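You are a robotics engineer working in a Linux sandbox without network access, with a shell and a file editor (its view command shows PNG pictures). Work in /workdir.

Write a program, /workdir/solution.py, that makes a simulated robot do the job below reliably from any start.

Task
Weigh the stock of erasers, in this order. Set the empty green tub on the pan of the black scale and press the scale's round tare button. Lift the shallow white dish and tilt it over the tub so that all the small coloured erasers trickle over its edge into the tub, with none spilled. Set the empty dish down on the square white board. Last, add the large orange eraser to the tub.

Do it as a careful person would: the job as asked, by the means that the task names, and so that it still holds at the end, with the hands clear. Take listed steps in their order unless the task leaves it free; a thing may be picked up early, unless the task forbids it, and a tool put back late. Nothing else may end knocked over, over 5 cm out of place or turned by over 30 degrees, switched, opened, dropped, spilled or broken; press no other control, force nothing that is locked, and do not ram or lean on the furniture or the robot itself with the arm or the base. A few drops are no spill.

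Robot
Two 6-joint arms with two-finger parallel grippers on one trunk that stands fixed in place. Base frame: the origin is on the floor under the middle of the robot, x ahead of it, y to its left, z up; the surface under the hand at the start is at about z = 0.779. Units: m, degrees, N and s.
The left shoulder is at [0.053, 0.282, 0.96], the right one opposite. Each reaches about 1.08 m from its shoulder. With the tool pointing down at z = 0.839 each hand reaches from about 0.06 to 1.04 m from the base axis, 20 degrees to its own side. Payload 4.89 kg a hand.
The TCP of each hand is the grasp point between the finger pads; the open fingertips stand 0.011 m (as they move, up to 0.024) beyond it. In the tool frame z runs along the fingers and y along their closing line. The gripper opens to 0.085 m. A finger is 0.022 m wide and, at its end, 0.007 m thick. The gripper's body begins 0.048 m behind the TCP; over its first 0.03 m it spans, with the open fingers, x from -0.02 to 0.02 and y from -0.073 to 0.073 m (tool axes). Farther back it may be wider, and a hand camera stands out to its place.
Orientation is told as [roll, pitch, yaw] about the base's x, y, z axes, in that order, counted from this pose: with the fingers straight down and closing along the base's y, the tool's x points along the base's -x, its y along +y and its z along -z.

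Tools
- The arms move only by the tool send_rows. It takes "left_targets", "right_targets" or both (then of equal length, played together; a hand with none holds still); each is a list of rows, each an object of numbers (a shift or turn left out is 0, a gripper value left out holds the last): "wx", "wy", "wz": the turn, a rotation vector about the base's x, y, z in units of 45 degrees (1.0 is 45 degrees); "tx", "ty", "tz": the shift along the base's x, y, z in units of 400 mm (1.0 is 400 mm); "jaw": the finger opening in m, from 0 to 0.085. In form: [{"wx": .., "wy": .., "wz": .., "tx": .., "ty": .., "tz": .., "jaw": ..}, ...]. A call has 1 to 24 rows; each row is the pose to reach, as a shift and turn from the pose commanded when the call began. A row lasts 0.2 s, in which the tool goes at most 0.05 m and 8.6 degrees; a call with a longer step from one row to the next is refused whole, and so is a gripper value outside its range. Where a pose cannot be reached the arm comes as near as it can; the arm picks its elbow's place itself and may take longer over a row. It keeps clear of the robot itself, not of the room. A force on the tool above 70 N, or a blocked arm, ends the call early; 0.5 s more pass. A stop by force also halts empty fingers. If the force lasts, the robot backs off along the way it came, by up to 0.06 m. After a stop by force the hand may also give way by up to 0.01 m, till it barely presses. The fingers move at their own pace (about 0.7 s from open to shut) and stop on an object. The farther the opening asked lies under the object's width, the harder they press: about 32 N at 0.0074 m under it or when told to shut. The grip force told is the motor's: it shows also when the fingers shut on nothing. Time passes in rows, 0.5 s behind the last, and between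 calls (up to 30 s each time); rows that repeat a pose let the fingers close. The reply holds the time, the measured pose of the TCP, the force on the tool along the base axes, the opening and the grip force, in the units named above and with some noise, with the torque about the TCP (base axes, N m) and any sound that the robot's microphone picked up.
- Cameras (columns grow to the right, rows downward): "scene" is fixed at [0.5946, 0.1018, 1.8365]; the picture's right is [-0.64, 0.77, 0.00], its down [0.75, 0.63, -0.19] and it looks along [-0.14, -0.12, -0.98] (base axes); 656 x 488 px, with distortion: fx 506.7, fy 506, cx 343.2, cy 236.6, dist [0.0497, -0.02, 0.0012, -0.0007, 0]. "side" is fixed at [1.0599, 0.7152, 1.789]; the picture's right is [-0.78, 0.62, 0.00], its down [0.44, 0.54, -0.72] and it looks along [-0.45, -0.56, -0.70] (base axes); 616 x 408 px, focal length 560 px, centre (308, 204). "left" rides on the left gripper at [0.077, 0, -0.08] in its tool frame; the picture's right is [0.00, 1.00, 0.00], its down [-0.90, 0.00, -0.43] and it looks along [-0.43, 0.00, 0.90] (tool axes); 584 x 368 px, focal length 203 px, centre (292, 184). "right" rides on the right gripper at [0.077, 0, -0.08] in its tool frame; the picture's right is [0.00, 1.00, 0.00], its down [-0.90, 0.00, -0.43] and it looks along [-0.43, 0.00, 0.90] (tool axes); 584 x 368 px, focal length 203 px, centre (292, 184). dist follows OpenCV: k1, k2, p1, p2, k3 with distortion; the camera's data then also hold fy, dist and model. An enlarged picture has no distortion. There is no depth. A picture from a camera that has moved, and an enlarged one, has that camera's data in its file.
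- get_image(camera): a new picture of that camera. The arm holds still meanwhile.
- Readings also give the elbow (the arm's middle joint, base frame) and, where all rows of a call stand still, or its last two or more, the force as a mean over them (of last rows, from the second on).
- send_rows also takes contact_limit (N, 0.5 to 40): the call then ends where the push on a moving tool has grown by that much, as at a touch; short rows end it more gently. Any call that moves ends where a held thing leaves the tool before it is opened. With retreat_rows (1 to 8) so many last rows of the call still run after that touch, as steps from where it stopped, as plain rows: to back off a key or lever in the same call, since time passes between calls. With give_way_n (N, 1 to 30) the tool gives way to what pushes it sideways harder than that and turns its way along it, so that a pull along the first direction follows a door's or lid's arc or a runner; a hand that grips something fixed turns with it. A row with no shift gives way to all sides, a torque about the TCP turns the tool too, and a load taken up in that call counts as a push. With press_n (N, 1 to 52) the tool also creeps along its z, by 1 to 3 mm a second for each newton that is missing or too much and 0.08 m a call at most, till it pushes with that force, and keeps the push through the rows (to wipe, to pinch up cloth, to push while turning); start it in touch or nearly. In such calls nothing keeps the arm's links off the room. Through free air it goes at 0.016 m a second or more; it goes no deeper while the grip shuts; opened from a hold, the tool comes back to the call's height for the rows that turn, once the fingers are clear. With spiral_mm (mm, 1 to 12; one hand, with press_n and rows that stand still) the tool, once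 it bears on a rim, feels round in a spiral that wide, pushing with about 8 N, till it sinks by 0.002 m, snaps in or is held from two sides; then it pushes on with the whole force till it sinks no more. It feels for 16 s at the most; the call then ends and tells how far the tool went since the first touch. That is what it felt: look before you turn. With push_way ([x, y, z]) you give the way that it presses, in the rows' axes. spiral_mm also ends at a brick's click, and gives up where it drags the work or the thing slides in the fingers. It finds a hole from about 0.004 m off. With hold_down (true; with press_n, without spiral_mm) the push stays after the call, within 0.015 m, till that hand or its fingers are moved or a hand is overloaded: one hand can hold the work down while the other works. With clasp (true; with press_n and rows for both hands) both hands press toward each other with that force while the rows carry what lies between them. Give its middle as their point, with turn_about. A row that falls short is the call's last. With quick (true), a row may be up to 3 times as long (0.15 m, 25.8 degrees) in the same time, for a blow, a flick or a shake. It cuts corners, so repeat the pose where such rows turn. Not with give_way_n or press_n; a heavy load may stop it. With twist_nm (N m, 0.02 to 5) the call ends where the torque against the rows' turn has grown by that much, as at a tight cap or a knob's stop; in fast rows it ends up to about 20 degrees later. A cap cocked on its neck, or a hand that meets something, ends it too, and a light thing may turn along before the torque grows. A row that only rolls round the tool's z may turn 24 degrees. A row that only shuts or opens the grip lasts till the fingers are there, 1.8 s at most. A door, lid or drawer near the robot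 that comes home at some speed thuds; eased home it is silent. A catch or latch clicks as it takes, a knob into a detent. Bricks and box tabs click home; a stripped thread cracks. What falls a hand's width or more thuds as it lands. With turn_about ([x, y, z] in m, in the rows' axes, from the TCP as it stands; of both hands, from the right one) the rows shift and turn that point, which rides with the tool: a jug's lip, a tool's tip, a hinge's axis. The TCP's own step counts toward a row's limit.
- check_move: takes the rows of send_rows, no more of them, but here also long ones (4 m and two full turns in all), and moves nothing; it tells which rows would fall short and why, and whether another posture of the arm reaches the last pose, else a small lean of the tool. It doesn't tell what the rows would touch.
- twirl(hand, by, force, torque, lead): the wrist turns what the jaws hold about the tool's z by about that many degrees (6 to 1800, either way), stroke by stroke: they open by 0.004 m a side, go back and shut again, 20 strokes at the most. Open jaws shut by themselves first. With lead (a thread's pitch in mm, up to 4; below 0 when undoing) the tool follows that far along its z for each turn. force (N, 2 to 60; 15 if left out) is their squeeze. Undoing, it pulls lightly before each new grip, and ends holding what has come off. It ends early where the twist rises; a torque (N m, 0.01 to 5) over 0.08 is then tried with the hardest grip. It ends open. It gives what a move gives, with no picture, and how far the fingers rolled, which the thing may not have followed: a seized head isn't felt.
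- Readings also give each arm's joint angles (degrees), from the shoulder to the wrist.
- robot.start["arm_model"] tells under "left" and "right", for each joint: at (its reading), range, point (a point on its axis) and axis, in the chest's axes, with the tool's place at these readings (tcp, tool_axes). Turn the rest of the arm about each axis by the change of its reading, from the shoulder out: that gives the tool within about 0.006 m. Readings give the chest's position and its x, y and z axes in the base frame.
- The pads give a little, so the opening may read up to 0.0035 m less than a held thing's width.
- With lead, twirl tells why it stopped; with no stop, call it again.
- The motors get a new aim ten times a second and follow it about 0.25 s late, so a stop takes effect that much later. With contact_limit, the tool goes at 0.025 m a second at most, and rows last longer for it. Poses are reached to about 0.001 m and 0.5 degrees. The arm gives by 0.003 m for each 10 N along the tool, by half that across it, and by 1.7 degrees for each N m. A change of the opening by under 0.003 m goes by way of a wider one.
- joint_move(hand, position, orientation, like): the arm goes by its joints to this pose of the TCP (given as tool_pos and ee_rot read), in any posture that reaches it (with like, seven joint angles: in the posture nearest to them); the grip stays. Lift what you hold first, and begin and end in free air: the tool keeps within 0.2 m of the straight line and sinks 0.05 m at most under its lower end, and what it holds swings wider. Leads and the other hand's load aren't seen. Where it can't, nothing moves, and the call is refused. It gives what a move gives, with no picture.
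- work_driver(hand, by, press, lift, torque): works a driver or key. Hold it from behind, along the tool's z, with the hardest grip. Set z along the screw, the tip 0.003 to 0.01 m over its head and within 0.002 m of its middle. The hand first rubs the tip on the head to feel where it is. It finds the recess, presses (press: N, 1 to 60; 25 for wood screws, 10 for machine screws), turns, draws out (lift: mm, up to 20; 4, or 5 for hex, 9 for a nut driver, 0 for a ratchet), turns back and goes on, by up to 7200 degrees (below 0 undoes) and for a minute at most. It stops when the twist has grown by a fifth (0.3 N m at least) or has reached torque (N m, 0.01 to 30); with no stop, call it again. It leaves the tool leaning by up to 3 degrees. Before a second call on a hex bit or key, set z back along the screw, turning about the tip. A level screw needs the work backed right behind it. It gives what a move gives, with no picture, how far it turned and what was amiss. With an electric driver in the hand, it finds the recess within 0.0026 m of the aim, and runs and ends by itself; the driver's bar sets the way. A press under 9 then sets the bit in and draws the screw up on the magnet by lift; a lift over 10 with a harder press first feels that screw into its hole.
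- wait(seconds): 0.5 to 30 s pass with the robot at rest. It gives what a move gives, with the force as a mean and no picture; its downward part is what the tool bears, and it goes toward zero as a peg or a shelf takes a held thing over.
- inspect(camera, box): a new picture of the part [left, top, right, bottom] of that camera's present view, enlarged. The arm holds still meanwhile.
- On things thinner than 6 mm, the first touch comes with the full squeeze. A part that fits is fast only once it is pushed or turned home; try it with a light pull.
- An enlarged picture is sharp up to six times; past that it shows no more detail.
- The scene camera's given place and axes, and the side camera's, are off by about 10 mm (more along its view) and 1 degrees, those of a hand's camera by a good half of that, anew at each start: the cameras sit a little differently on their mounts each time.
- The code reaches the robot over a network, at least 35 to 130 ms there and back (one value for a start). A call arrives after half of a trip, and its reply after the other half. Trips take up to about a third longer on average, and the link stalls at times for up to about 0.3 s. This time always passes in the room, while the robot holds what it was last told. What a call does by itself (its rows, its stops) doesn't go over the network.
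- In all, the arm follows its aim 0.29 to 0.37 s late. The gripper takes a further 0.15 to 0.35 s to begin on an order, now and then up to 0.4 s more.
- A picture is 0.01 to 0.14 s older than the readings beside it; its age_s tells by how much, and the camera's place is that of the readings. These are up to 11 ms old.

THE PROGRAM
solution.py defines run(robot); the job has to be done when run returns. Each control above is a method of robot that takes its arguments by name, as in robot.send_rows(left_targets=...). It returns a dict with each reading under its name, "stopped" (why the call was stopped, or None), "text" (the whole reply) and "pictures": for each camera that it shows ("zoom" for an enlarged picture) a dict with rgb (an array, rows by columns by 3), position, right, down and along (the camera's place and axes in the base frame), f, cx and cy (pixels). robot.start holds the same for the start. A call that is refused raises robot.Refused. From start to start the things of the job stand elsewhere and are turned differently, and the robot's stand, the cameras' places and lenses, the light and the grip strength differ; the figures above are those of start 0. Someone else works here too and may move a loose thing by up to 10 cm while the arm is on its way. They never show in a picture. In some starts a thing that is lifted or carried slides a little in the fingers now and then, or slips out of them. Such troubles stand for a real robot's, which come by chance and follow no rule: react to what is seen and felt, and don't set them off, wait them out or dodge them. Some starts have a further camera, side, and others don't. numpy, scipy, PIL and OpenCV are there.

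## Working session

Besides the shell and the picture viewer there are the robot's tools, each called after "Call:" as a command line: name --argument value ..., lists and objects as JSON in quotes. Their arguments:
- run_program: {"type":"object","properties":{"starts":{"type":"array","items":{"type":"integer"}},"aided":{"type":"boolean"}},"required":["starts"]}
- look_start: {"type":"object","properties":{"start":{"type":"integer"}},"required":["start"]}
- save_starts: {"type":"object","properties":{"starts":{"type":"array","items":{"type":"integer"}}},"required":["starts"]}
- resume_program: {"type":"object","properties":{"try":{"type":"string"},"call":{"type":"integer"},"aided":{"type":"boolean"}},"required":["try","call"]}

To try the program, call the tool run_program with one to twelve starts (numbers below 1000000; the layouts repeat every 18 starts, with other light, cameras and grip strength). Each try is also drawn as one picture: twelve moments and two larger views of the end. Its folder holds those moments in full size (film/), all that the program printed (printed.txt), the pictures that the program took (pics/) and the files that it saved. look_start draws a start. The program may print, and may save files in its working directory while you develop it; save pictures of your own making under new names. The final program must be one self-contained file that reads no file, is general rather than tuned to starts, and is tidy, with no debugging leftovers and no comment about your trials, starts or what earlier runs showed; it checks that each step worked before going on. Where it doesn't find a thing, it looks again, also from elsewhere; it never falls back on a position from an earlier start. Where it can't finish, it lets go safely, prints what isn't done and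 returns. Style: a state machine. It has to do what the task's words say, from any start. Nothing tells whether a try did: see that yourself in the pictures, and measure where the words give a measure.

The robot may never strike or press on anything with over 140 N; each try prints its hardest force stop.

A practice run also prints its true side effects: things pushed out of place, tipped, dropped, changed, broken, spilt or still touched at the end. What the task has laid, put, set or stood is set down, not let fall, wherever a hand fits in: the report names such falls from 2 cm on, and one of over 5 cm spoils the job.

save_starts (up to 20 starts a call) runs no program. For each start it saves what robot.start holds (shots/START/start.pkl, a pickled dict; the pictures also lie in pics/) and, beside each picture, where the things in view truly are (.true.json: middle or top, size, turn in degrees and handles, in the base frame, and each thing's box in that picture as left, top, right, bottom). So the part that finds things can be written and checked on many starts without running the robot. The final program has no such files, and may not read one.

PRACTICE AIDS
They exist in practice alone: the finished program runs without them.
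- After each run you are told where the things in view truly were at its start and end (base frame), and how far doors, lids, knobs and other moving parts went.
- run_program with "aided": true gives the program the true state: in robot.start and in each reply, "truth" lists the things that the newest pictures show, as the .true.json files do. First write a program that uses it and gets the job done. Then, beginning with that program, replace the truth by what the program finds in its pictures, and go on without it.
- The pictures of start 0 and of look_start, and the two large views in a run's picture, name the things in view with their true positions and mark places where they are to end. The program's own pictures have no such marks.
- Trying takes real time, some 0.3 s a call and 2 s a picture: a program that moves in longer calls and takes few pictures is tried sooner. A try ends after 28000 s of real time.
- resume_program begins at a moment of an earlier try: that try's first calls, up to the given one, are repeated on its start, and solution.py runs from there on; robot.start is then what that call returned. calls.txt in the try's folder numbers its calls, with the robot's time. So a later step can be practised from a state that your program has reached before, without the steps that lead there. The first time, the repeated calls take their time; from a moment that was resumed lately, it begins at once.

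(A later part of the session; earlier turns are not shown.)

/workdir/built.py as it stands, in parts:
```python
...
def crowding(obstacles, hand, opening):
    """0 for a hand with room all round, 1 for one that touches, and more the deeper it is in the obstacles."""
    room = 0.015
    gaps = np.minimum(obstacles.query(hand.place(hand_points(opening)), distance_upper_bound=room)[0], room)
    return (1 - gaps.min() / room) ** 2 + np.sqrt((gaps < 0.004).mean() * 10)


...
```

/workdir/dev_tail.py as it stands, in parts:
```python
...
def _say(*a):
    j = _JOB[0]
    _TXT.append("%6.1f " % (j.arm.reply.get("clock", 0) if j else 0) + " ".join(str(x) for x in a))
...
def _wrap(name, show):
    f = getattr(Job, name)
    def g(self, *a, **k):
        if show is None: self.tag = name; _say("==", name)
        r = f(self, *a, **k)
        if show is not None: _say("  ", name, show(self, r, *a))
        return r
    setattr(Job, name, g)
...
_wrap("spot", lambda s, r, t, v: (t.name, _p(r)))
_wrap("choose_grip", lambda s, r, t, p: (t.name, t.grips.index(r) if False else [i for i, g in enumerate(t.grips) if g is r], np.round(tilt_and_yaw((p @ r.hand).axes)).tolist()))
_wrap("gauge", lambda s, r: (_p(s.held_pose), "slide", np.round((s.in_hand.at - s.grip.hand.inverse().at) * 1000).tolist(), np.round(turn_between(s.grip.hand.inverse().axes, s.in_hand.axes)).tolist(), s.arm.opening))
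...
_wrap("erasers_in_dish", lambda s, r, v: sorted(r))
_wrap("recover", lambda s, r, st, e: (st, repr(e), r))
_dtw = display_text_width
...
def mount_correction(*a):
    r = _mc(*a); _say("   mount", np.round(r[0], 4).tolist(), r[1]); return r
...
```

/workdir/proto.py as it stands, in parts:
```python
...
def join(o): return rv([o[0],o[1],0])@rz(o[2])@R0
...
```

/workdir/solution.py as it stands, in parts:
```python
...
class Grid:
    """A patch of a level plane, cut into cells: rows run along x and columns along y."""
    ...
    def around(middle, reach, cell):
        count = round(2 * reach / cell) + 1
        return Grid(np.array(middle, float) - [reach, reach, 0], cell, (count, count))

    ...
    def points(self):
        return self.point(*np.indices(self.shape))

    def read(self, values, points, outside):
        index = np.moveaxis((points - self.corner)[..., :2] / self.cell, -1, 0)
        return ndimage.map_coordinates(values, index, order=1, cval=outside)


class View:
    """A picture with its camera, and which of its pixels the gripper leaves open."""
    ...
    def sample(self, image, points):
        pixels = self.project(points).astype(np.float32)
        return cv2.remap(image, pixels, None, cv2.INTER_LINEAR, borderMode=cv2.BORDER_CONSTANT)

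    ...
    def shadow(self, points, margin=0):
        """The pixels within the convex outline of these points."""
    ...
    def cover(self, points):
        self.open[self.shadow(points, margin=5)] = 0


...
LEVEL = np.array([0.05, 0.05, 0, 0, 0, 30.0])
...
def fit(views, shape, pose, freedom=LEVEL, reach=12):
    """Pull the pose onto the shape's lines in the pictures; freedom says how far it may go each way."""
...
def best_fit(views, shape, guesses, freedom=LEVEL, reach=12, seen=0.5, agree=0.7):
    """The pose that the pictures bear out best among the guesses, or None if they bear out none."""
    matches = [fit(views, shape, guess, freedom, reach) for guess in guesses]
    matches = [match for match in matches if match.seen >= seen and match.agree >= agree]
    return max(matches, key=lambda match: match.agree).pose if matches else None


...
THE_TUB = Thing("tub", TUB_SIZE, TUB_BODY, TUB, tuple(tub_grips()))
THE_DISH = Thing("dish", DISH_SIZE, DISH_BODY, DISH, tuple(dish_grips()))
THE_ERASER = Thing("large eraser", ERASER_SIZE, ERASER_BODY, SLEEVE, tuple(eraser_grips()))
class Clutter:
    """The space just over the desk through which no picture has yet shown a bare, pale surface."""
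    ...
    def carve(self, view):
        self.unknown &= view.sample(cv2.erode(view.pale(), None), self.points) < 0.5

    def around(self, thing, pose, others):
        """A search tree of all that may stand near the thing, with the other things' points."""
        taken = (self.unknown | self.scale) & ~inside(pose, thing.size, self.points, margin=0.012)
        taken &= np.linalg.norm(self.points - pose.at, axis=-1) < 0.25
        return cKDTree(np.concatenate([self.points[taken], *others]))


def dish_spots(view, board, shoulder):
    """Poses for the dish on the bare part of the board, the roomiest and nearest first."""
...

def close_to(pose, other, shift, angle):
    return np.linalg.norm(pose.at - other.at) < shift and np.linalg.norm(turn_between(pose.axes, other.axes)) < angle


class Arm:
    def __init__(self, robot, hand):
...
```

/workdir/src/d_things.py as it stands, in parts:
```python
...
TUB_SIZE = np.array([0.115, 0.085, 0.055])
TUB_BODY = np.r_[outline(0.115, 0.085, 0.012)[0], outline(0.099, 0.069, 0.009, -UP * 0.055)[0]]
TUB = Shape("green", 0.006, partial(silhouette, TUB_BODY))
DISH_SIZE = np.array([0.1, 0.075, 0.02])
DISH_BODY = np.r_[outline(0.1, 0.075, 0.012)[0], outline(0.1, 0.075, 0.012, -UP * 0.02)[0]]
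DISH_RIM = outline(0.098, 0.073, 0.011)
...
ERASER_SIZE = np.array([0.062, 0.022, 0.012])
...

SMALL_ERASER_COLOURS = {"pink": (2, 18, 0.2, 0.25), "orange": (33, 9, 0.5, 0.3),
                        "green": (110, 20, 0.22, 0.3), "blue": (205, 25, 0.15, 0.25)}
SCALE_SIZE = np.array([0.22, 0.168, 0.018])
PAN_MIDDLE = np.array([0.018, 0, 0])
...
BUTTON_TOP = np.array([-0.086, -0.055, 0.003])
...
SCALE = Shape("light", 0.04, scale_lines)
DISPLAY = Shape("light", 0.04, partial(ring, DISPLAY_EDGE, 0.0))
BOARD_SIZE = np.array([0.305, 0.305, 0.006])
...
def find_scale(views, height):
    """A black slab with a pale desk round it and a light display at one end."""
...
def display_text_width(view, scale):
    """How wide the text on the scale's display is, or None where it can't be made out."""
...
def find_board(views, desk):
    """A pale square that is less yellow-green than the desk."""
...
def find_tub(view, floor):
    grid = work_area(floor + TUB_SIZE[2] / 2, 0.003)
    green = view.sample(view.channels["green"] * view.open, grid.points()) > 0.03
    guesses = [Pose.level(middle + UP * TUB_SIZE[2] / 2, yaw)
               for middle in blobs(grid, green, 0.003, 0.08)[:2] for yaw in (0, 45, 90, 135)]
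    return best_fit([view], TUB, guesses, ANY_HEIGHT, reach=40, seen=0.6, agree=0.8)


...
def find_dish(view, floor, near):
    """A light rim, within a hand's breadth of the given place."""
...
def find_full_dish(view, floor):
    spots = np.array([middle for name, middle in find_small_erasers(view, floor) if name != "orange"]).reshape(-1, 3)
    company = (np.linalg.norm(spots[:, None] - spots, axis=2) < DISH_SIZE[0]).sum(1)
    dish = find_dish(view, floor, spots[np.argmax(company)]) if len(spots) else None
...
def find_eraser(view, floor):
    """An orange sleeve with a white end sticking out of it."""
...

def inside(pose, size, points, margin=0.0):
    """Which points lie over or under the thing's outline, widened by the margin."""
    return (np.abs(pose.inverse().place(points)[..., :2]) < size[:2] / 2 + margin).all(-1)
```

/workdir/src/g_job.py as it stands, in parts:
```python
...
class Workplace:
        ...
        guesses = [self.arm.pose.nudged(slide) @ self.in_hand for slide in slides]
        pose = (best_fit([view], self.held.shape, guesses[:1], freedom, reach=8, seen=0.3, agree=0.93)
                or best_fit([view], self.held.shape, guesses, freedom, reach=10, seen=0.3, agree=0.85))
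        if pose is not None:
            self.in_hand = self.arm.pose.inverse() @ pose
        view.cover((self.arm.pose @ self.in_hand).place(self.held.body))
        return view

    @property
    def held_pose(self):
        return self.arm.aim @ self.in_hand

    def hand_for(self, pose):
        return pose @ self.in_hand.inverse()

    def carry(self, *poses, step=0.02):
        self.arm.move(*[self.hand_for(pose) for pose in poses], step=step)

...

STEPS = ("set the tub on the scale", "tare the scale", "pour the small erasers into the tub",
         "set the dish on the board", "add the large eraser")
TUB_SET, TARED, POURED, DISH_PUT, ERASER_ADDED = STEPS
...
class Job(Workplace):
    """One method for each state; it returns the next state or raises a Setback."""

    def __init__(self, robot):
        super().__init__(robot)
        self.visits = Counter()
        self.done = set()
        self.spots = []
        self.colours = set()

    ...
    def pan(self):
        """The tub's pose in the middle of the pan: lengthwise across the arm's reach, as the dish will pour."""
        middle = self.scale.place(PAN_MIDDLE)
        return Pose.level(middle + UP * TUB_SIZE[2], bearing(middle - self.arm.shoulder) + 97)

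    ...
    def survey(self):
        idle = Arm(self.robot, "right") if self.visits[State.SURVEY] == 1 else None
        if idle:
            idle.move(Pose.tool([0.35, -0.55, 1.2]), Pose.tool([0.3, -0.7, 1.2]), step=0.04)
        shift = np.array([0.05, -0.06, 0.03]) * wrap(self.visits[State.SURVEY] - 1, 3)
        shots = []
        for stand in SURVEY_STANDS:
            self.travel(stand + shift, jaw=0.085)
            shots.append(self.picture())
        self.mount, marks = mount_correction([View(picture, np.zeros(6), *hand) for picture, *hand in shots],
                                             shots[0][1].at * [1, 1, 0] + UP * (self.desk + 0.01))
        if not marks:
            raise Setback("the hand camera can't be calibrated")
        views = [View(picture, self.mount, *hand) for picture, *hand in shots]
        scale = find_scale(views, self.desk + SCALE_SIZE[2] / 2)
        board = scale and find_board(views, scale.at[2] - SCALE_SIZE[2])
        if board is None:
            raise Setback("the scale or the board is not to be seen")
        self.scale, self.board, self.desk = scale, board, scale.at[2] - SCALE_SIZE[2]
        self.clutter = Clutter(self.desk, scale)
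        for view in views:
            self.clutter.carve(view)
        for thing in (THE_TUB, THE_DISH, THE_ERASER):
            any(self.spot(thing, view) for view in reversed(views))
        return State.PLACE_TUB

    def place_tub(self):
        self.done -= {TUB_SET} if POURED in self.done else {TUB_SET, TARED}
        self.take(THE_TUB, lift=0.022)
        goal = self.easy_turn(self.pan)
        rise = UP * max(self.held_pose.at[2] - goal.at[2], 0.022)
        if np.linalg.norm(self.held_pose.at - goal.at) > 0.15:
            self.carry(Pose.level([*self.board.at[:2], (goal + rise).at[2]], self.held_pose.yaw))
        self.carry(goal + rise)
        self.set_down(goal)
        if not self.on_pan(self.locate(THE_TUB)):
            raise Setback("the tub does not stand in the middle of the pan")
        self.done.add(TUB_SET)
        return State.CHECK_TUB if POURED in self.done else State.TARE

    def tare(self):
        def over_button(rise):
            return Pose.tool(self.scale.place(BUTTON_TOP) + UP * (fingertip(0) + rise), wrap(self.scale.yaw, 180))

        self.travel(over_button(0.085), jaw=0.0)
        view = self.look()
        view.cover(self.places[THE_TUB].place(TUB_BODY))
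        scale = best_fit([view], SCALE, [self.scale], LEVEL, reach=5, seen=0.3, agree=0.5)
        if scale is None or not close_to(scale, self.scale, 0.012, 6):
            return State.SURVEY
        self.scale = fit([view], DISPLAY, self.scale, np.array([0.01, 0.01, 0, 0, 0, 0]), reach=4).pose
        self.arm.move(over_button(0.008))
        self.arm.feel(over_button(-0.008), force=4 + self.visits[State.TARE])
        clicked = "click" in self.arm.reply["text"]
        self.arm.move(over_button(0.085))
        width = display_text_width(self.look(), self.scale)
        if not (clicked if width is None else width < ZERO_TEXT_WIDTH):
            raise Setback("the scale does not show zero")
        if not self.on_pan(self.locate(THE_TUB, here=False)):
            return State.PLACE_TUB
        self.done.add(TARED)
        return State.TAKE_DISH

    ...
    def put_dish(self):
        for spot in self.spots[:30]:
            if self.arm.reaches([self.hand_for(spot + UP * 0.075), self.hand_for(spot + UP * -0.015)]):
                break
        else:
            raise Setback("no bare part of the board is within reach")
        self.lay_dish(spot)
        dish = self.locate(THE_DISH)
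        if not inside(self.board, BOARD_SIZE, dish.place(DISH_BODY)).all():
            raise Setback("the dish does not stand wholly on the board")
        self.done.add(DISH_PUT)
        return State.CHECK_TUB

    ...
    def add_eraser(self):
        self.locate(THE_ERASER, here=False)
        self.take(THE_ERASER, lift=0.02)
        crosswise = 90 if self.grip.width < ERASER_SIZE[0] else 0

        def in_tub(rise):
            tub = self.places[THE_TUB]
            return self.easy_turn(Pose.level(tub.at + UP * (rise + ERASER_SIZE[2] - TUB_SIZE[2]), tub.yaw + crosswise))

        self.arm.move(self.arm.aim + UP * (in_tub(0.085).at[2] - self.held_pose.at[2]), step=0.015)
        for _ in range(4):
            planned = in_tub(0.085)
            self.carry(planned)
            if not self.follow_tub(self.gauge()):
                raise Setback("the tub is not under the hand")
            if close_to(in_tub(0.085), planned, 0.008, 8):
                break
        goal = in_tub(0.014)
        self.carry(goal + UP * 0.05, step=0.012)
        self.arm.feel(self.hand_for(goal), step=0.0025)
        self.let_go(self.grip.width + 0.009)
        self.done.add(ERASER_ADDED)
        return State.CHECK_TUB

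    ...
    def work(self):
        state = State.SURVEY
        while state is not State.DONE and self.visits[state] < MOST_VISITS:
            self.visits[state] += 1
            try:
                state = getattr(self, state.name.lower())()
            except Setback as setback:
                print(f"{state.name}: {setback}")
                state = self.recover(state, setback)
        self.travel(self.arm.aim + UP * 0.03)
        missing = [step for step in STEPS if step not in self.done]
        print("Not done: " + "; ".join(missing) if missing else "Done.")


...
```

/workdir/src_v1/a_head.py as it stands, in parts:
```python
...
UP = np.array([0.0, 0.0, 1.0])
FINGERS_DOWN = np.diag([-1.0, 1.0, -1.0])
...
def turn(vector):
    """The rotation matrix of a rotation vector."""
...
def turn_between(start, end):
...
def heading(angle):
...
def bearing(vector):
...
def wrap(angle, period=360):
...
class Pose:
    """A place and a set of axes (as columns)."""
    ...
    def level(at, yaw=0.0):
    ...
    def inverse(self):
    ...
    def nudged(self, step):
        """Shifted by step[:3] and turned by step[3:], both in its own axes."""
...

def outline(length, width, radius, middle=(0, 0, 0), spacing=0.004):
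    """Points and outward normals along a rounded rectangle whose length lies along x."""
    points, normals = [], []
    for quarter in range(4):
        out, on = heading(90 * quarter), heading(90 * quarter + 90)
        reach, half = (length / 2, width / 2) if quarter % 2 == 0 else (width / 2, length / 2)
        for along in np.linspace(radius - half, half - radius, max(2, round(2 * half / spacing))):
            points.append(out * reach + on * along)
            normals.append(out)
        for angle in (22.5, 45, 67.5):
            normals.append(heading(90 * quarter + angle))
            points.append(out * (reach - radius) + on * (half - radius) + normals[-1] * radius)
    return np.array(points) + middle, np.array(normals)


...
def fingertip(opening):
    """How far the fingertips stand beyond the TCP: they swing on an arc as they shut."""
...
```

View /workdir/v/a.png

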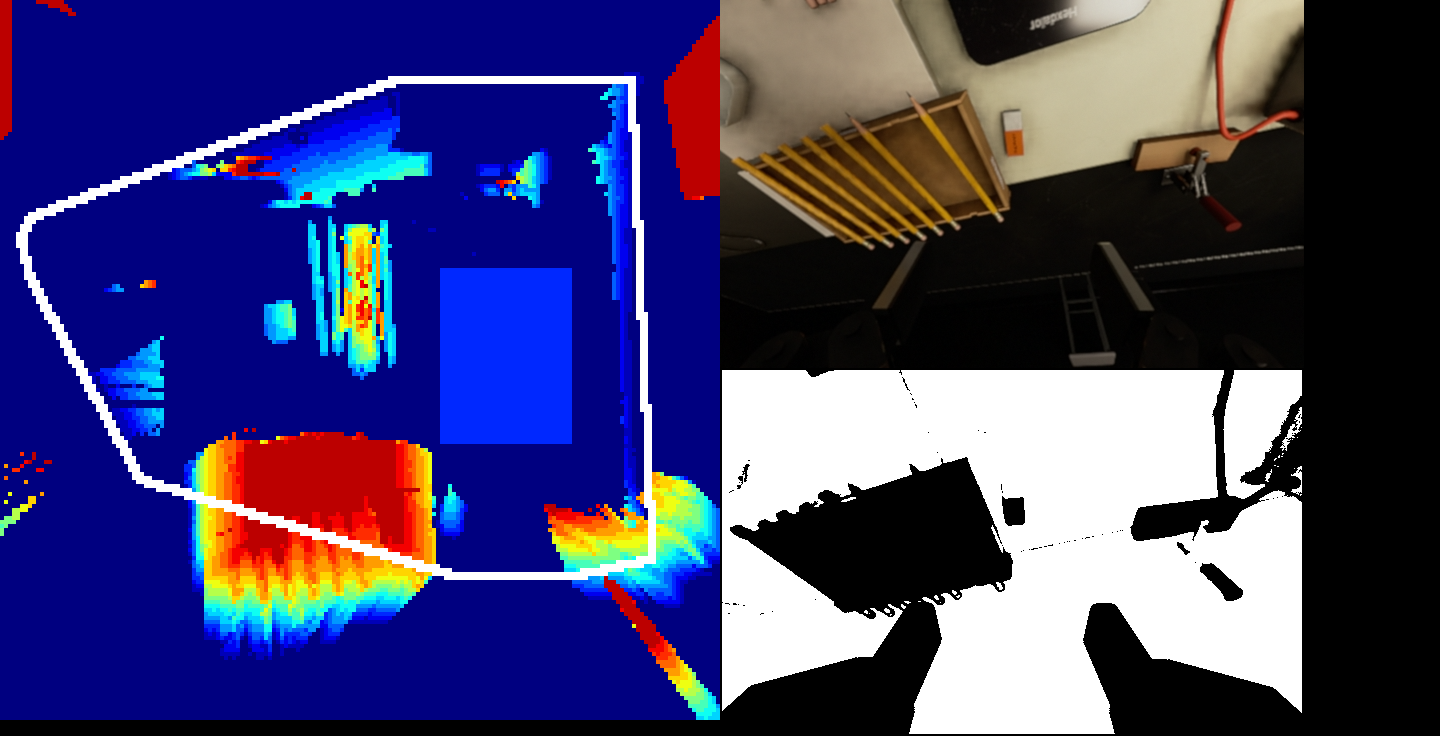

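```bash
cd /workdir && python - <<'E'
p='src/a_head.py'; s=open(p).read()
s=s.replace('''    @property
    def yaw(self):''','''    def at_height(self, height):
        return Pose(np.array([*self.at[:2], height]), self.axes)

    def facing(self, yaw):
        """Level, and turned end for end if that brings its x nearer to this heading."""
        return Pose.level(self.at, yaw + wrap(self.yaw - yaw, 180))

    @property
    def height(self):
        return self.at[2]

    @property
    def yaw(self):''')
s=s.replace('''def outline(length''','''def close_to(pose, other, shift, angle):
    return np.linalg.norm(pose.at - other.at) < shift and np.linalg.norm(turn_between(pose.axes, other.axes)) < angle


def outline(length''',1)
open(p,'w').write(s)
p='src/d_things.py'; s=open(p).read()
s=s.replace('''def inside(pose''','''def colour_area(view, tub, colour):
    """How much of the tub's floor looks this colour."""
    grid = Grid.around(tub.at - UP * (TUB_SIZE[2] - 0.012), 0.07, 0.001)
    tinted = view.tinted(*colour) & view.shadow(tub.place(TUB_RIM))
    return view.sample(view.open * tinted, grid.points()).sum() * grid.cell ** 2


def inside(pose''')
s=s.replace('''TUB_BODY = np.r_[outline(0.115, 0.085, 0.012)[0], outline''','''TUB_RIM = outline(0.115, 0.085, 0.012)[0]
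TUB_BODY = np.r_[TUB_RIM, outline''')
s=s.replace('''SMALL_ERASER_COLOURS =''','''ANY_ORANGE = (28, 14, 0.5, 0.2)
SMALL_ERASER_COLOURS =''')
open(p,'w').write(s)
E
cat > src/f_arm.py <<'E'


# ---------------------------------------------------------------- the arm

class Setback(Exception):
    """A step has not worked; the state machine decides how to go on."""


class Dropped(Setback):
    """The fingers do not hold what they should."""


def tilt_and_yaw(axes):
    """A tool's orientation as a yaw and then a tilt about x and y; blending these keeps the wrist unwound."""
    tilt = Rotation.align_vectors([axes[:, 2]], [-UP])[0].as_rotvec(degrees=True)
    return np.r_[tilt[:2], bearing((turn(-tilt) @ axes @ FINGERS_DOWN)[:, 0])]


def line(start, end, step, swing=7.0):
    """Poses from start to end, at most step metres and swing degrees apart."""
    first, last = tilt_and_yaw(start.axes), tilt_and_yaw(end.axes)
    count = int(np.ceil(max(np.linalg.norm(end.at - start.at) / step, np.linalg.norm(last - first) / swing, 1)))
    angles = np.linspace(first, last, count + 1)[1:]
    places = np.linspace(start.at, end.at, count + 1)[1:]
    return [Pose(at, turn([x, y, 0]) @ turn(UP * yaw) @ FINGERS_DOWN) for at, (x, y, yaw) in zip(places, angles)]


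class Arm:
    def __init__(self, robot, hand):
        self.robot, self.hand, self.reply = robot, hand, robot.start
        self.shoulder = np.add(robot.start["arm_model"][hand]["point"][0], robot.start["chest position"])

    @property
    def pose(self):
        axes = Rotation.from_euler("xyz", self.reply[self.hand + "_ee_rot"], degrees=True).as_matrix() @ FINGERS_DOWN
        return Pose(np.array(self.reply[self.hand + "_tool_pos"], float), axes)

    @property
    def opening(self):
        return self.reply[self.hand + "_grip_width"]

    def targets(self, start, poses, jaw=None):
        steps = [np.r_[(pose.at - start.at) / 0.4, turn_between(start.axes, pose.axes) / 45] for pose in poses]
        rows = [dict(zip(("tx", "ty", "tz", "wx", "wy", "wz"), step.tolist())) for step in steps]
        return {self.hand + "_targets": rows if jaw is None else [dict(row, jaw=float(jaw)) for row in rows]}

    def play(self, poses, jaw=None, contact_limit=None):
        """Run through the poses and come to rest; tells whether a touch ended the move early."""
        poses = [self.pose, *poses, poses[-1], poses[-1]]
        options = {"contact_limit": contact_limit} if contact_limit else {}
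        for first in range(0, len(poses) - 1, 24):
            self.reply = self.robot.send_rows(**self.targets(poses[first], poses[first + 1:first + 25], jaw), **options)
            stopped = self.reply["stopped"]
            if stopped and "left the tool" in stopped:
                raise Dropped("it slipped out of the fingers")
            if stopped and not contact_limit:
                raise Setback("the arm was stopped: " + stopped)
            if stopped:
                return True
        if not close_to(self.pose, poses[-1], 0.008, 4):
            raise Setback("the arm fell short of its aim")
        return False

    def route(self, goals, step, swing=7.0):
        return [pose for start, end in zip([self.pose, *goals], goals) for pose in line(start, end, step, swing)]

    def move(self, *goals, step=0.025, jaw=None):
        self.play(self.route(goals, step), jaw)

    def feel(self, goal, step=0.0015, force=3):
        """Creep toward the goal; tells whether something was touched on the way."""
        return self.play(self.route([goal], step), contact_limit=force)

    def set_jaw(self, opening):
        self.play([self.pose], jaw=opening)

    def reaches(self, goals):
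        check = self.robot.check_move(**self.targets(self.pose, self.route(goals, 0.3, 60)))
        return "every row is in reach" in check["text"]
E
cat > src/g_work.py <<'E'


# ---------------------------------------------------------------- seeing and handling things

ROUGH_DESK_HEIGHT = 0.77
TRAVEL_HEIGHT = 0.2         # of the empty hand over the desk
CARRY_HEIGHT = 0.021        # of a held thing over the place where it stands
WIDE_OPEN = 0.085
SEARCH_STANDS = [Pose.tool([x, y, 1.08], yaw) for x, y, yaw in
                 ((0.8, 0.2, 0), (0.55, 0.2, -45), (0.55, -0.1, -45), (0.75, -0.1, 0))]


class Workplace:
    """What is known of the desk, and the skills that the steps of the job share."""

    def __init__(self, robot):
        self.robot, self.arm = robot, Arm(robot, "left")
        self.mount = np.zeros(6)
        self.desk = ROUGH_DESK_HEIGHT
        self.scale = self.board = self.clutter = None
        self.places = {}            # where each loose thing was last seen at rest
        self.failures = Counter()   # how often each grip has met something on its way
        self.dish_is_full = True
        self.held = self.grip = self.in_hand = None

    def picture(self):
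        return self.robot.get_image(camera="left")["pictures"]["left"], self.arm.pose, self.arm.opening

    def look(self):
        picture, tool, opening = self.picture()
        view = View(picture, self.mount, tool, opening)
        if self.held is None:
            self.clutter.carve(view)
        return view

    def way_to(self, goal):
        """Up, over everything on the desk, and down to the goal."""
        clear = self.desk + TRAVEL_HEIGHT
        return [pose.at_height(max(pose.height, clear)) for pose in (self.arm.pose, goal)] + [goal]

    def travel(self, goal, jaw=WIDE_OPEN):
        if close_to(goal, self.arm.pose, 0.045, 15):
            self.arm.move(goal, jaw=jaw)
            return
        rise, *onward = self.way_to(goal)
        if rise.height > self.arm.pose.height + 0.003:
            self.arm.move(rise)
        self.arm.move(*onward, step=0.035, jaw=jaw)

    def visit(self, stands):
        """A view from each of the stands that is within reach."""
        for stand in stands:
            if self.arm.reaches(self.way_to(stand)):
                self.travel(stand)
                yield self.look()

    def stands_over(self, point, height=TRAVEL_HEIGHT):
        """Hand poses from which the camera looks down on the point, from three sides."""
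        outward = bearing(point - self.arm.shoulder)
        lean, beyond = (-15, -0.02) if np.linalg.norm((point - self.arm.shoulder)[:2]) > 0.8 else (0, 0.04)
        return [Pose.tool(point + heading(yaw) * beyond, yaw, lean).at_height(self.desk + height)
                for yaw in (outward, outward - 50, outward + 50)]

    def floor_under(self, point):
        for pose, size in ((self.scale, SCALE_SIZE), (self.board, BOARD_SIZE)):
            if inside(pose, size, point):
                return pose.height
        return self.desk

    def spot(self, thing, view):
        """The thing's pose at rest, if this view shows it."""
        known = self.places.get(thing)
        floor = self.desk if known is None else known.height - thing.size[2]
        if thing is THE_TUB:
            pose = find_tub(view, self.scale.height)
        elif thing is THE_ERASER:
            pose = find_eraser(view, self.desk) or find_eraser(view, self.scale.height)
        else:
            pose = find_full_dish(view, floor) if self.dish_is_full else find_dish(view, floor, known.at)
        if pose is None:
            return None
        eye, rest = view.camera.at, self.floor_under(pose.at) + thing.size[2]
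        if abs(pose.height - rest) < 0.012 or thing is THE_ERASER:
            pose = Pose(eye + (pose.at - eye) * (rest - eye[2]) / (pose.height - eye[2]), pose.axes)
            pose = fit([view], thing.shape, pose, LEVEL, reach=3).pose
        self.places[thing] = pose.facing(known.yaw) if known and thing.ends_alike else pose
        return self.places[thing]

    def search(self, thing):
        """Look for the thing from over its last place, then from all round the desk; returns the view that shows it."""
        over = self.stands_over(self.places[thing].at) if thing in self.places else []
        for view in self.visit(over + SEARCH_STANDS):
            if self.spot(thing, view):
                return view
        raise Setback(f"the {thing.name} is nowhere to be seen")

    def locate(self, thing):
        """The thing's pose, as seen from here or else from elsewhere."""
        if not self.spot(thing, self.look()):
            self.search(thing)
        return self.places[thing]

    def choose_grip(self, thing, pose):
        """The grip within reach that twists the wrist least and keeps best clear of what stands round the thing."""
        others = [place.place(np.concatenate([other.body * [1, 1, share] for share in (0.3, 0.6, 1)]))
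                  for other, place in self.places.items() if other is not thing]
        obstacles = self.clutter.around(thing, pose, others)

        def cost(grip):
            hand = pose @ grip.hand
            twist = wrap(tilt_and_yaw(hand.axes)[2] - bearing(pose.at - self.arm.shoulder))
            kin = [other for other in thing.grips if close_to(other.hand, grip.hand, 0.02, 45)]
            blame = self.failures[grip] + sum(self.failures[other] for other in kin)
            return grip.cost + (twist / 45) ** 2 + 3 * blame + thing.shyness * crowding(obstacles, hand, grip.opening)

        for grip in sorted(thing.grips, key=cost)[:8]:
            if self.arm.reaches(self.way_to(pose @ grip.hover) + [pose @ grip.hand]):
                return grip
        raise Setback(f"the {thing.name} is out of reach")

    def line_up(self, thing):
        """Hover over the thing till it stays where it was seen; returns the grip to take it with."""
        pose = self.places.get(thing) or self.locate(thing)
        for _ in range(5):
            grip = self.choose_grip(thing, pose)
            self.travel(pose @ grip.hover, grip.opening)
            planned, pose = pose, self.locate(thing)
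            if close_to(pose, planned, 0.008, 8):
                return grip
        raise Setback(f"the {thing.name} does not stay where it was seen")

    def take(self, thing):
        """Grip the thing, lift it a little and see how it sits."""
        grip = self.line_up(thing)
        hand, hover = self.places[thing] @ grip.hand, self.places[thing] @ grip.hover
        self.travel(hand.at_height(hover.height), grip.opening)
        if self.arm.feel(hand, step=0.004, force=4) and self.arm.pose.height > hand.height + 0.004:
            self.failures[grip] += 1
            raise Setback(f"the fingers met something on the way down to the {thing.name}")
        self.held, self.grip, self.in_hand = thing, grip, grip.hand.inverse()
        self.arm.set_jaw(grip.squeeze)
        self.check_width()
        self.arm.move(self.arm.pose + UP * CARRY_HEIGHT, step=0.008)
        self.gauge()

    def check_width(self):
        if abs(self.arm.opening - self.grip.width) > max(0.0017, self.grip.width / 12):
            raise Dropped(f"the fingers are {self.arm.opening:.4f} apart, so the {self.held.name} is not held right")

    def gauge(self):
        """Measure how the held thing sits between the fingers; returns the view, with the thing covered."""
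        view = self.look()
        self.check_width()
        closing = np.abs(self.grip.hand.axes[:, 1])
        freedom = np.r_[0.01 - 0.009 * closing, 0.5 + 8 * closing]
        slides = product((0, -0.01, 0.01), (0,), (0, -0.01, 0.01), (0,), (0, -12, 12), (0,))
        guesses = [self.arm.pose.nudged(slide) @ self.in_hand for slide in slides]
        pose = (best_fit([view], self.held.shape, guesses[:1], freedom, reach=8, seen=0.3, agree=0.93)
                or best_fit([view], self.held.shape, guesses, freedom, reach=10, seen=0.3, agree=0.85))
        if pose is not None:
            self.in_hand = self.arm.pose.inverse() @ pose
        view.cover(self.held_pose.place(self.held.body))
        return view

    def follow_tub(self, view):
        """Update the tub's place from a view that shows only part of it; tells whether it was seen."""
        tub = self.places[THE_TUB]
        guesses = [tub + [x, y, 0] for x, y in product(np.arange(-0.09, 0.1, 0.03), repeat=2)]
        pose = (best_fit([view], TUB, [tub], LEVEL, reach=10, seen=0.25, agree=0.85)
                or best_fit([view], TUB, guesses, LEVEL, reach=30, seen=0.3, agree=0.85))
        self.places[THE_TUB] = pose or tub
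        return pose is not None

    @property
    def held_pose(self):
        return self.arm.pose @ self.in_hand

    def hand_for(self, pose):
        return pose @ self.in_hand.inverse()

    def carry(self, *poses, step=0.02):
        self.arm.move(*[self.hand_for(pose) for pose in poses], step=step)

    def easy_turn(self, goal):
        """The goal, or the goal turned end for end, whichever twists the wrist less."""
        def twist(pose):
            yaw = tilt_and_yaw(self.hand_for(pose).axes)[2]
            return abs(yaw - tilt_and_yaw(self.arm.pose.axes)[2]) + 2 * abs(yaw + 15)
        return min(goal, goal.facing(goal.yaw) @ Pose.level(np.zeros(3), 180), key=twist)

    def set_down(self, goal):
        """Carry the held thing over the goal, lower it till it is felt to stand, and let go."""
        over = goal + UP * CARRY_HEIGHT
        height = max(self.held_pose.height, over.height)
        self.carry(self.held_pose.at_height(height), over.at_height(height), over)
        self.gauge()
        self.carry(goal + UP * 0.01, step=0.008)
        if not self.arm.feel(self.hand_for(goal + UP * -0.015)):
            raise Setback(f"nothing is felt under the {self.held.name}")
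        self.let_go(self.grip.opening)

    def let_go(self, opening):
        """Open the fingers and draw them up and clear."""
        thing, self.held = self.held, None
        rest = self.floor_under(self.held_pose.at) + thing.size[2]
        self.places[thing] = Pose.level(self.held_pose.at, self.held_pose.yaw).at_height(rest)
        self.arm.set_jaw(opening)
        self.arm.move(self.arm.pose + UP * 0.075, step=0.015)
E
sed -i 's/return min(goal, goal.facing(goal.yaw) @ Pose.level(np.zeros(3), 180), key=twist)/return min(goal, Pose.level(goal.at, goal.yaw + 180), key=twist)/' src/g_work.py
rm src/g_job.py
cat > src/h_job.py <<'E'


# ---------------------------------------------------------------- the job

class State(Enum):
    SURVEY = auto()
    PLACE_TUB = auto()
    TARE = auto()
    TAKE_DISH = auto()
    POUR = auto()
    RETURN_DISH = auto()
    PUT_DISH = auto()
    CHECK_TUB = auto()
    ADD_ERASER = auto()
    CHECK_DISH = auto()
    DONE = auto()


class Step(Enum):
    TUB = "set the tub on the scale"
    TARE = "tare the scale"
    POUR = "pour the small erasers into the tub"
    DISH = "set the dish on the board"
    ERASER = "add the large eraser"


AFTER_SETBACK = {State.POUR: State.TAKE_DISH, State.RETURN_DISH: State.TAKE_DISH, State.PUT_DISH: State.TAKE_DISH,
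                 State.ADD_ERASER: State.CHECK_TUB}
MOST_VISITS = 8
SURVEY_STANDS = [Pose.tool([0.6, 0.1, 1.02]), Pose.tool([0.6, 0.1, 1.02], 70), Pose.tool([0.62, 0.1, 1.0], 0, -25),
                 Pose.tool([0.6, 0.1, 1.02], -70), Pose.tool([0.62, 0.1, 1.0], -80, 35),
                 Pose.tool([0.5, 0.05, 1.0], -90), Pose.tool([0.7, -0.08, 1.08], -20)]
PARKING_WAY = [Pose.tool([0.35, -0.55, 1.2]), Pose.tool([0.3, -0.7, 1.2])]
PAN_TOLERANCE = 0.018
ZERO_TEXT_WIDTH = 0.036     # a wider text on the display has more than one digit
LARGE_ERASER_AREA = 0.00075  # more orange than the small orange eraser can show


class Job(Workplace):
    """One method for each state; it returns the next state or raises a Setback."""

    def __init__(self, robot):
        super().__init__(robot)
        self.visits = Counter()
        self.done = set()
        self.spots = []         # for the empty dish
        self.colours = set()    # of the small erasers

    @property
    def pan(self):
        """The tub's pose in the middle of the pan: lengthwise across the arm's reach, as the dish will pour."""
        middle = self.scale.place(PAN_MIDDLE)
        return Pose.level(middle + UP * TUB_SIZE[2], bearing(middle - self.arm.shoulder) + 97)

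    def tub_is_on_pan(self):
        tub = self.places[THE_TUB].facing(self.pan.yaw)
        return close_to(tub, self.pan, PAN_TOLERANCE, 12 if self.dish_is_full else 90)

    def dish_is_on_board(self):
        return inside(self.board, BOARD_SIZE, self.places[THE_DISH].place(DISH_BODY)).all()

    def survey(self):
        """Calibrate the hand camera and find everything, from other stands each time."""
        if self.clutter is None and self.visits[State.SURVEY] == 1:
            Arm(self.robot, "right").move(*PARKING_WAY, step=0.04)
        shift = np.array([0.05, -0.06, 0.03]) * wrap(self.visits[State.SURVEY] - 1, 3)
        shots = []
        for stand in SURVEY_STANDS:
            self.travel(stand + shift)
            shots.append(self.picture())
        self.mount, marks = mount_correction([View(picture, np.zeros(6), *hand) for picture, *hand in shots],
                                             SURVEY_STANDS[0].at_height(self.desk + 0.01).at + shift * [1, 1, 0])
        if not marks:
            raise Setback("the hand camera can't be calibrated")
        views = [View(picture, self.mount, *hand) for picture, *hand in shots]
        scale = find_scale(views, self.desk + SCALE_SIZE[2] / 2)
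        board = scale and find_board(views, scale.height - SCALE_SIZE[2])
        if board is None:
            raise Setback("the scale or the board is not to be seen")
        self.scale, self.board, self.desk = scale, board, scale.height - SCALE_SIZE[2]
        self.clutter = Clutter(views, self.desk, scale)
        for thing in (THE_TUB, THE_DISH, THE_ERASER):
            any(self.spot(thing, view) for view in reversed(views))
        return State.PLACE_TUB

    def place_tub(self):
        self.done -= {Step.TUB, Step.TARE} if self.dish_is_full else {Step.TUB}
        self.take(THE_TUB)
        if np.linalg.norm(self.held_pose.at - self.pan.at) > 0.15:
            over_board = Pose.level(self.board.at + UP * (TUB_SIZE[2] + CARRY_HEIGHT), self.held_pose.yaw)
            self.carry(self.held_pose.at_height(over_board.height), over_board)
        self.set_down(self.easy_turn(self.pan))
        self.locate(THE_TUB)
        if not self.tub_is_on_pan():
            raise Setback("the tub does not stand in the middle of the pan")
        self.done.add(Step.TUB)
        return State.TARE if self.dish_is_full else State.CHECK_TUB

    def over_button(self, rise):
        return Pose.tool(self.scale.place(BUTTON_TOP) + UP * (fingertip(0) + rise), wrap(self.scale.yaw, 180))

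    def check_on_tub(self, view):
        """Tells whether the tub is still on the pan, looking again from above if this view does not show it."""
        if not self.follow_tub(view):
            self.search(THE_TUB)
        return self.tub_is_on_pan()

    def tare(self):
        self.travel(self.over_button(0.085), jaw=0.0)
        view = self.look()
        if not self.check_on_tub(view):
            return State.PLACE_TUB
        view.cover(self.places[THE_TUB].place(TUB_BODY))
        scale = best_fit([view], SCALE, [self.scale], LEVEL, reach=5, seen=0.3, agree=0.5)
        if scale is None or not close_to(scale, self.scale, 0.012, 6):
            return State.SURVEY
        self.scale = fit([view], DISPLAY, self.scale, np.array([0.01, 0.01, 0, 0, 0, 0]), reach=4).pose
        self.travel(self.over_button(0.085), jaw=0.0)
        if self.arm.feel(self.over_button(0.008), step=0.005):
            raise Setback("something is in the way of the tare button")
        self.arm.feel(self.over_button(-0.008), force=4 + self.visits[State.TARE])
        clicked = "click" in self.arm.reply["text"]
        self.arm.move(self.over_button(0.085))
        view = self.look()
        if not self.check_on_tub(view):
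            return State.PLACE_TUB
        width = display_text_width(view, self.scale)
        if not (clicked if width is None else width < ZERO_TEXT_WIDTH):
            raise Setback("the scale does not show zero")
        self.done.add(Step.TARE)
        return State.TAKE_DISH

    def take_dish(self):
        if not self.spots:
            views = self.visit(self.stands_over(self.board.at, height=0.28))
            self.spots = next(filter(None, (dish_spots(view, self.board, self.arm.shoulder) for view in views)), [])
        if not self.spots:
            raise Setback("there is no room for the dish on the board")
        dish = self.places.get(THE_DISH) or self.locate(THE_DISH)
        self.places[THE_DISH] = dish.facing(bearing(dish.at - self.arm.shoulder) + 110)
        self.take(THE_DISH)
        return State.POUR if self.dish_is_full else State.PUT_DISH

    def pouring(self, tilt):
        """The dish tilted with its front edge over the near half of the tub."""
        lip = [-0.03, 0, 0.008 + DISH_SIZE[2] * max(0.0, np.cos(np.radians(tilt)))]
        tilted = self.places[THE_TUB].facing(self.pan.yaw).nudged([*lip, 0, tilt, 0])
        return tilted.nudged([-DISH_SIZE[0] / 2, 0, 0, 0, 0, 0])

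    def tilt_dish(self, start, end, step):
        tilts = np.linspace(start, end, int(np.ceil(abs(end - start) / step)) + 1)
        hands = [self.hand_for(self.pouring(tilt)) for tilt in tilts]
        self.arm.play(self.arm.route(hands[:1], 0.01) + hands[1:])

    def erasers_in_dish(self, view):
        within = view.shadow(self.held_pose.place(DISH_RIM[0] * 0.94))
        return {name for name, colour in SMALL_ERASER_COLOURS.items() if (view.tinted(*colour) & within).sum() > 80}

    def pour(self):
        """Tilt the dish by stages, and past the point where the erasers slide only if dish and tub sit right."""
        self.colours |= self.erasers_in_dish(self.look())
        self.carry(self.held_pose.at_height(self.pouring(0).height + 0.005), step=0.012)
        self.carry(self.pouring(0))
        tilt = 0
        for goal in (0, 40, 72):
            self.tilt_dish(tilt, goal, 5)
            tilt, view = goal, self.gauge()
            secure = close_to(self.in_hand, self.grip.hand.inverse(), 0.014, 14)
            if not (secure and self.follow_tub(view) and self.tub_is_on_pan()):
                self.tilt_dish(tilt, 0, 6)
                return State.RETURN_DISH
        for goal in (88, 102, 120, 130):
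            self.tilt_dish(tilt, goal, 2)
            tilt, view = goal, self.gauge()
            if tilt > 110 and not self.erasers_in_dish(view):
                self.dish_is_full = False
                break
        self.tilt_dish(tilt, 0, 6)
        return State.POUR if self.dish_is_full else State.PUT_DISH

    def return_dish(self):
        self.set_down(self.places[THE_DISH])
        self.locate(THE_DISH)
        self.search(THE_TUB)
        return State.TAKE_DISH if self.tub_is_on_pan() else State.PLACE_TUB

    def put_dish(self):
        within_reach = (spot for spot in self.spots[:200:4]
                        if self.arm.reaches([self.hand_for(spot + UP * rise) for rise in (0.08, -0.015)]))
        spot = next(within_reach, None)
        if spot is None:
            raise Setback("no bare part of the board is within reach")
        self.set_down(spot)
        self.locate(THE_DISH)
        if not self.dish_is_on_board():
            raise Setback("the dish does not stand wholly on the board")
        self.done.add(Step.DISH)
        return State.CHECK_TUB

    def check_tub(self):
        """See that the tub is on the pan and what lies in it."""
        self.search(THE_TUB)
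        if not self.tub_is_on_pan():
            return State.PLACE_TUB
        seen, orange = set(), 0.0
        for view in self.visit(self.stands_over(self.places[THE_TUB].at)):
            tub = self.spot(THE_TUB, view) or self.places[THE_TUB]
            seen |= {name for name, colour in SMALL_ERASER_COLOURS.items() if colour_area(view, tub, colour) > 0.00005}
            orange = max(orange, colour_area(view, tub, ANY_ORANGE))
            if seen >= self.colours:
                self.done.add(Step.POUR)
            if self.visits[State.ADD_ERASER] and orange > LARGE_ERASER_AREA:
                self.done.add(Step.ERASER)
            if Step.POUR in self.done and (Step.ERASER in self.done or not self.visits[State.ADD_ERASER]):
                break
        return State.CHECK_DISH if Step.ERASER in self.done else State.ADD_ERASER

    def in_tub(self, rise):
        """The held eraser over the tub's floor, turned so that the fingers open along the tub."""
        tub = self.places[THE_TUB]
        yaw = tub.yaw + (90 if self.grip.width < ERASER_SIZE[0] else 0)
        return self.easy_turn(Pose.level(tub.at + UP * (rise + ERASER_SIZE[2] - TUB_SIZE[2]), yaw))

    def add_eraser(self):
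        self.search(THE_ERASER)
        self.take(THE_ERASER)
        clear = TUB_SIZE[2] + 0.025
        self.carry(self.held_pose.at_height(self.in_tub(clear).height), step=0.015)
        for _ in range(4):
            planned = self.in_tub(clear)
            self.carry(planned)
            if not self.follow_tub(self.gauge()):
                raise Setback("the tub is not under the hand")
            if close_to(self.in_tub(clear), planned, 0.008, 8):
                break
        self.carry(self.in_tub(clear - 0.015))
        goal = self.in_tub(0.013)
        if self.arm.feel(self.hand_for(goal), step=0.0025) and self.held_pose.height > goal.height + 0.018:
            self.arm.move(self.arm.pose.at_height(self.hand_for(planned).height))
            raise Setback("the hand does not fit into the tub")
        self.let_go(self.grip.width + 0.009)
        return State.CHECK_TUB

    def check_dish(self):
        self.search(THE_DISH)
        if self.dish_is_on_board():
            return State.DONE
        self.done.discard(Step.DISH)
        return State.TAKE_DISH

    def put_back(self):
        self.set_down(self.places[self.held])

    def put_down_here(self):
        rest = self.floor_under(self.held_pose.at) + self.held.size[2]
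        self.arm.feel(self.arm.pose + UP * (rest - 0.01 - self.held_pose.height), step=0.003)
        self.let_go(self.grip.opening)

    def free_hand(self, setback):
        """Put what the hand still holds back where it was taken, or failing that down where it is."""
        for way in (self.put_back, self.put_down_here, None):
            try:
                if self.held is None:
                    self.arm.move(self.way_to(self.arm.pose)[0])
                elif way is None or isinstance(setback, Dropped):
                    self.let_go(self.grip.opening)
                else:
                    way()
                return
            except (Setback, self.robot.Refused) as further:
                setback = further

    def work(self):
        state = State.SURVEY
        while state is not State.DONE and self.visits[state] < MOST_VISITS:
            self.visits[state] += 1
            try:
                state = getattr(self, state.name.lower())()
            except (Setback, self.robot.Refused) as setback:
                print(f"{state.name}: {setback}")
                self.free_hand(setback)
                state = AFTER_SETBACK.get(state, state)
        self.free_hand(None)
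        missing = [step.value for step in Step if step not in self.done]
        print("Not done: " + "; ".join(missing) if missing else "Done.")


def run(robot):
    Job(robot).work()
E
python - <<'E'
p='/workdir/dev_tail.py'; s=open(p).read()
s=s.replace('''_wrap("recover", lambda s, r, st, e: (st, repr(e), r))''','''_wrap("free_hand", lambda s, r, e: (repr(e),))
_ca = colour_area
def colour_area(v, t, c):
    r = _ca(v, t, c); _say("   area", c[0], round(r * 1e6)); return r''')
s=s.replace("(t.name, t.grips.index(r) if False else [i for i, g in enumerate(t.grips) if g is r],","(t.name, t.grips.index(r),")
open(p,'w').write(s)
E
grep -n "arm.aim\|BOARD_SIDE\|facing(" src/*.py; ./build.sh; python -c "import solution"; python -m pyflakes solution.py 2>/dev/null | head
```

```text
src/a_head.py:81:    def facing(self, yaw):
src/g_work.py:86:        self.places[thing] = pose.facing(known.yaw) if known and thing.ends_alike else pose
src/h_job.py:56:        tub = self.places[THE_TUB].facing(self.pan.yaw)
src/h_job.py:140:        self.places[THE_DISH] = dish.facing(bearing(dish.at - self.arm.shoulder) + 110)
src/h_job.py:147:        tilted = self.places[THE_TUB].facing(self.pan.yaw).nudged([*lip, 0, tilt, 0])
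1286 solution.py
```

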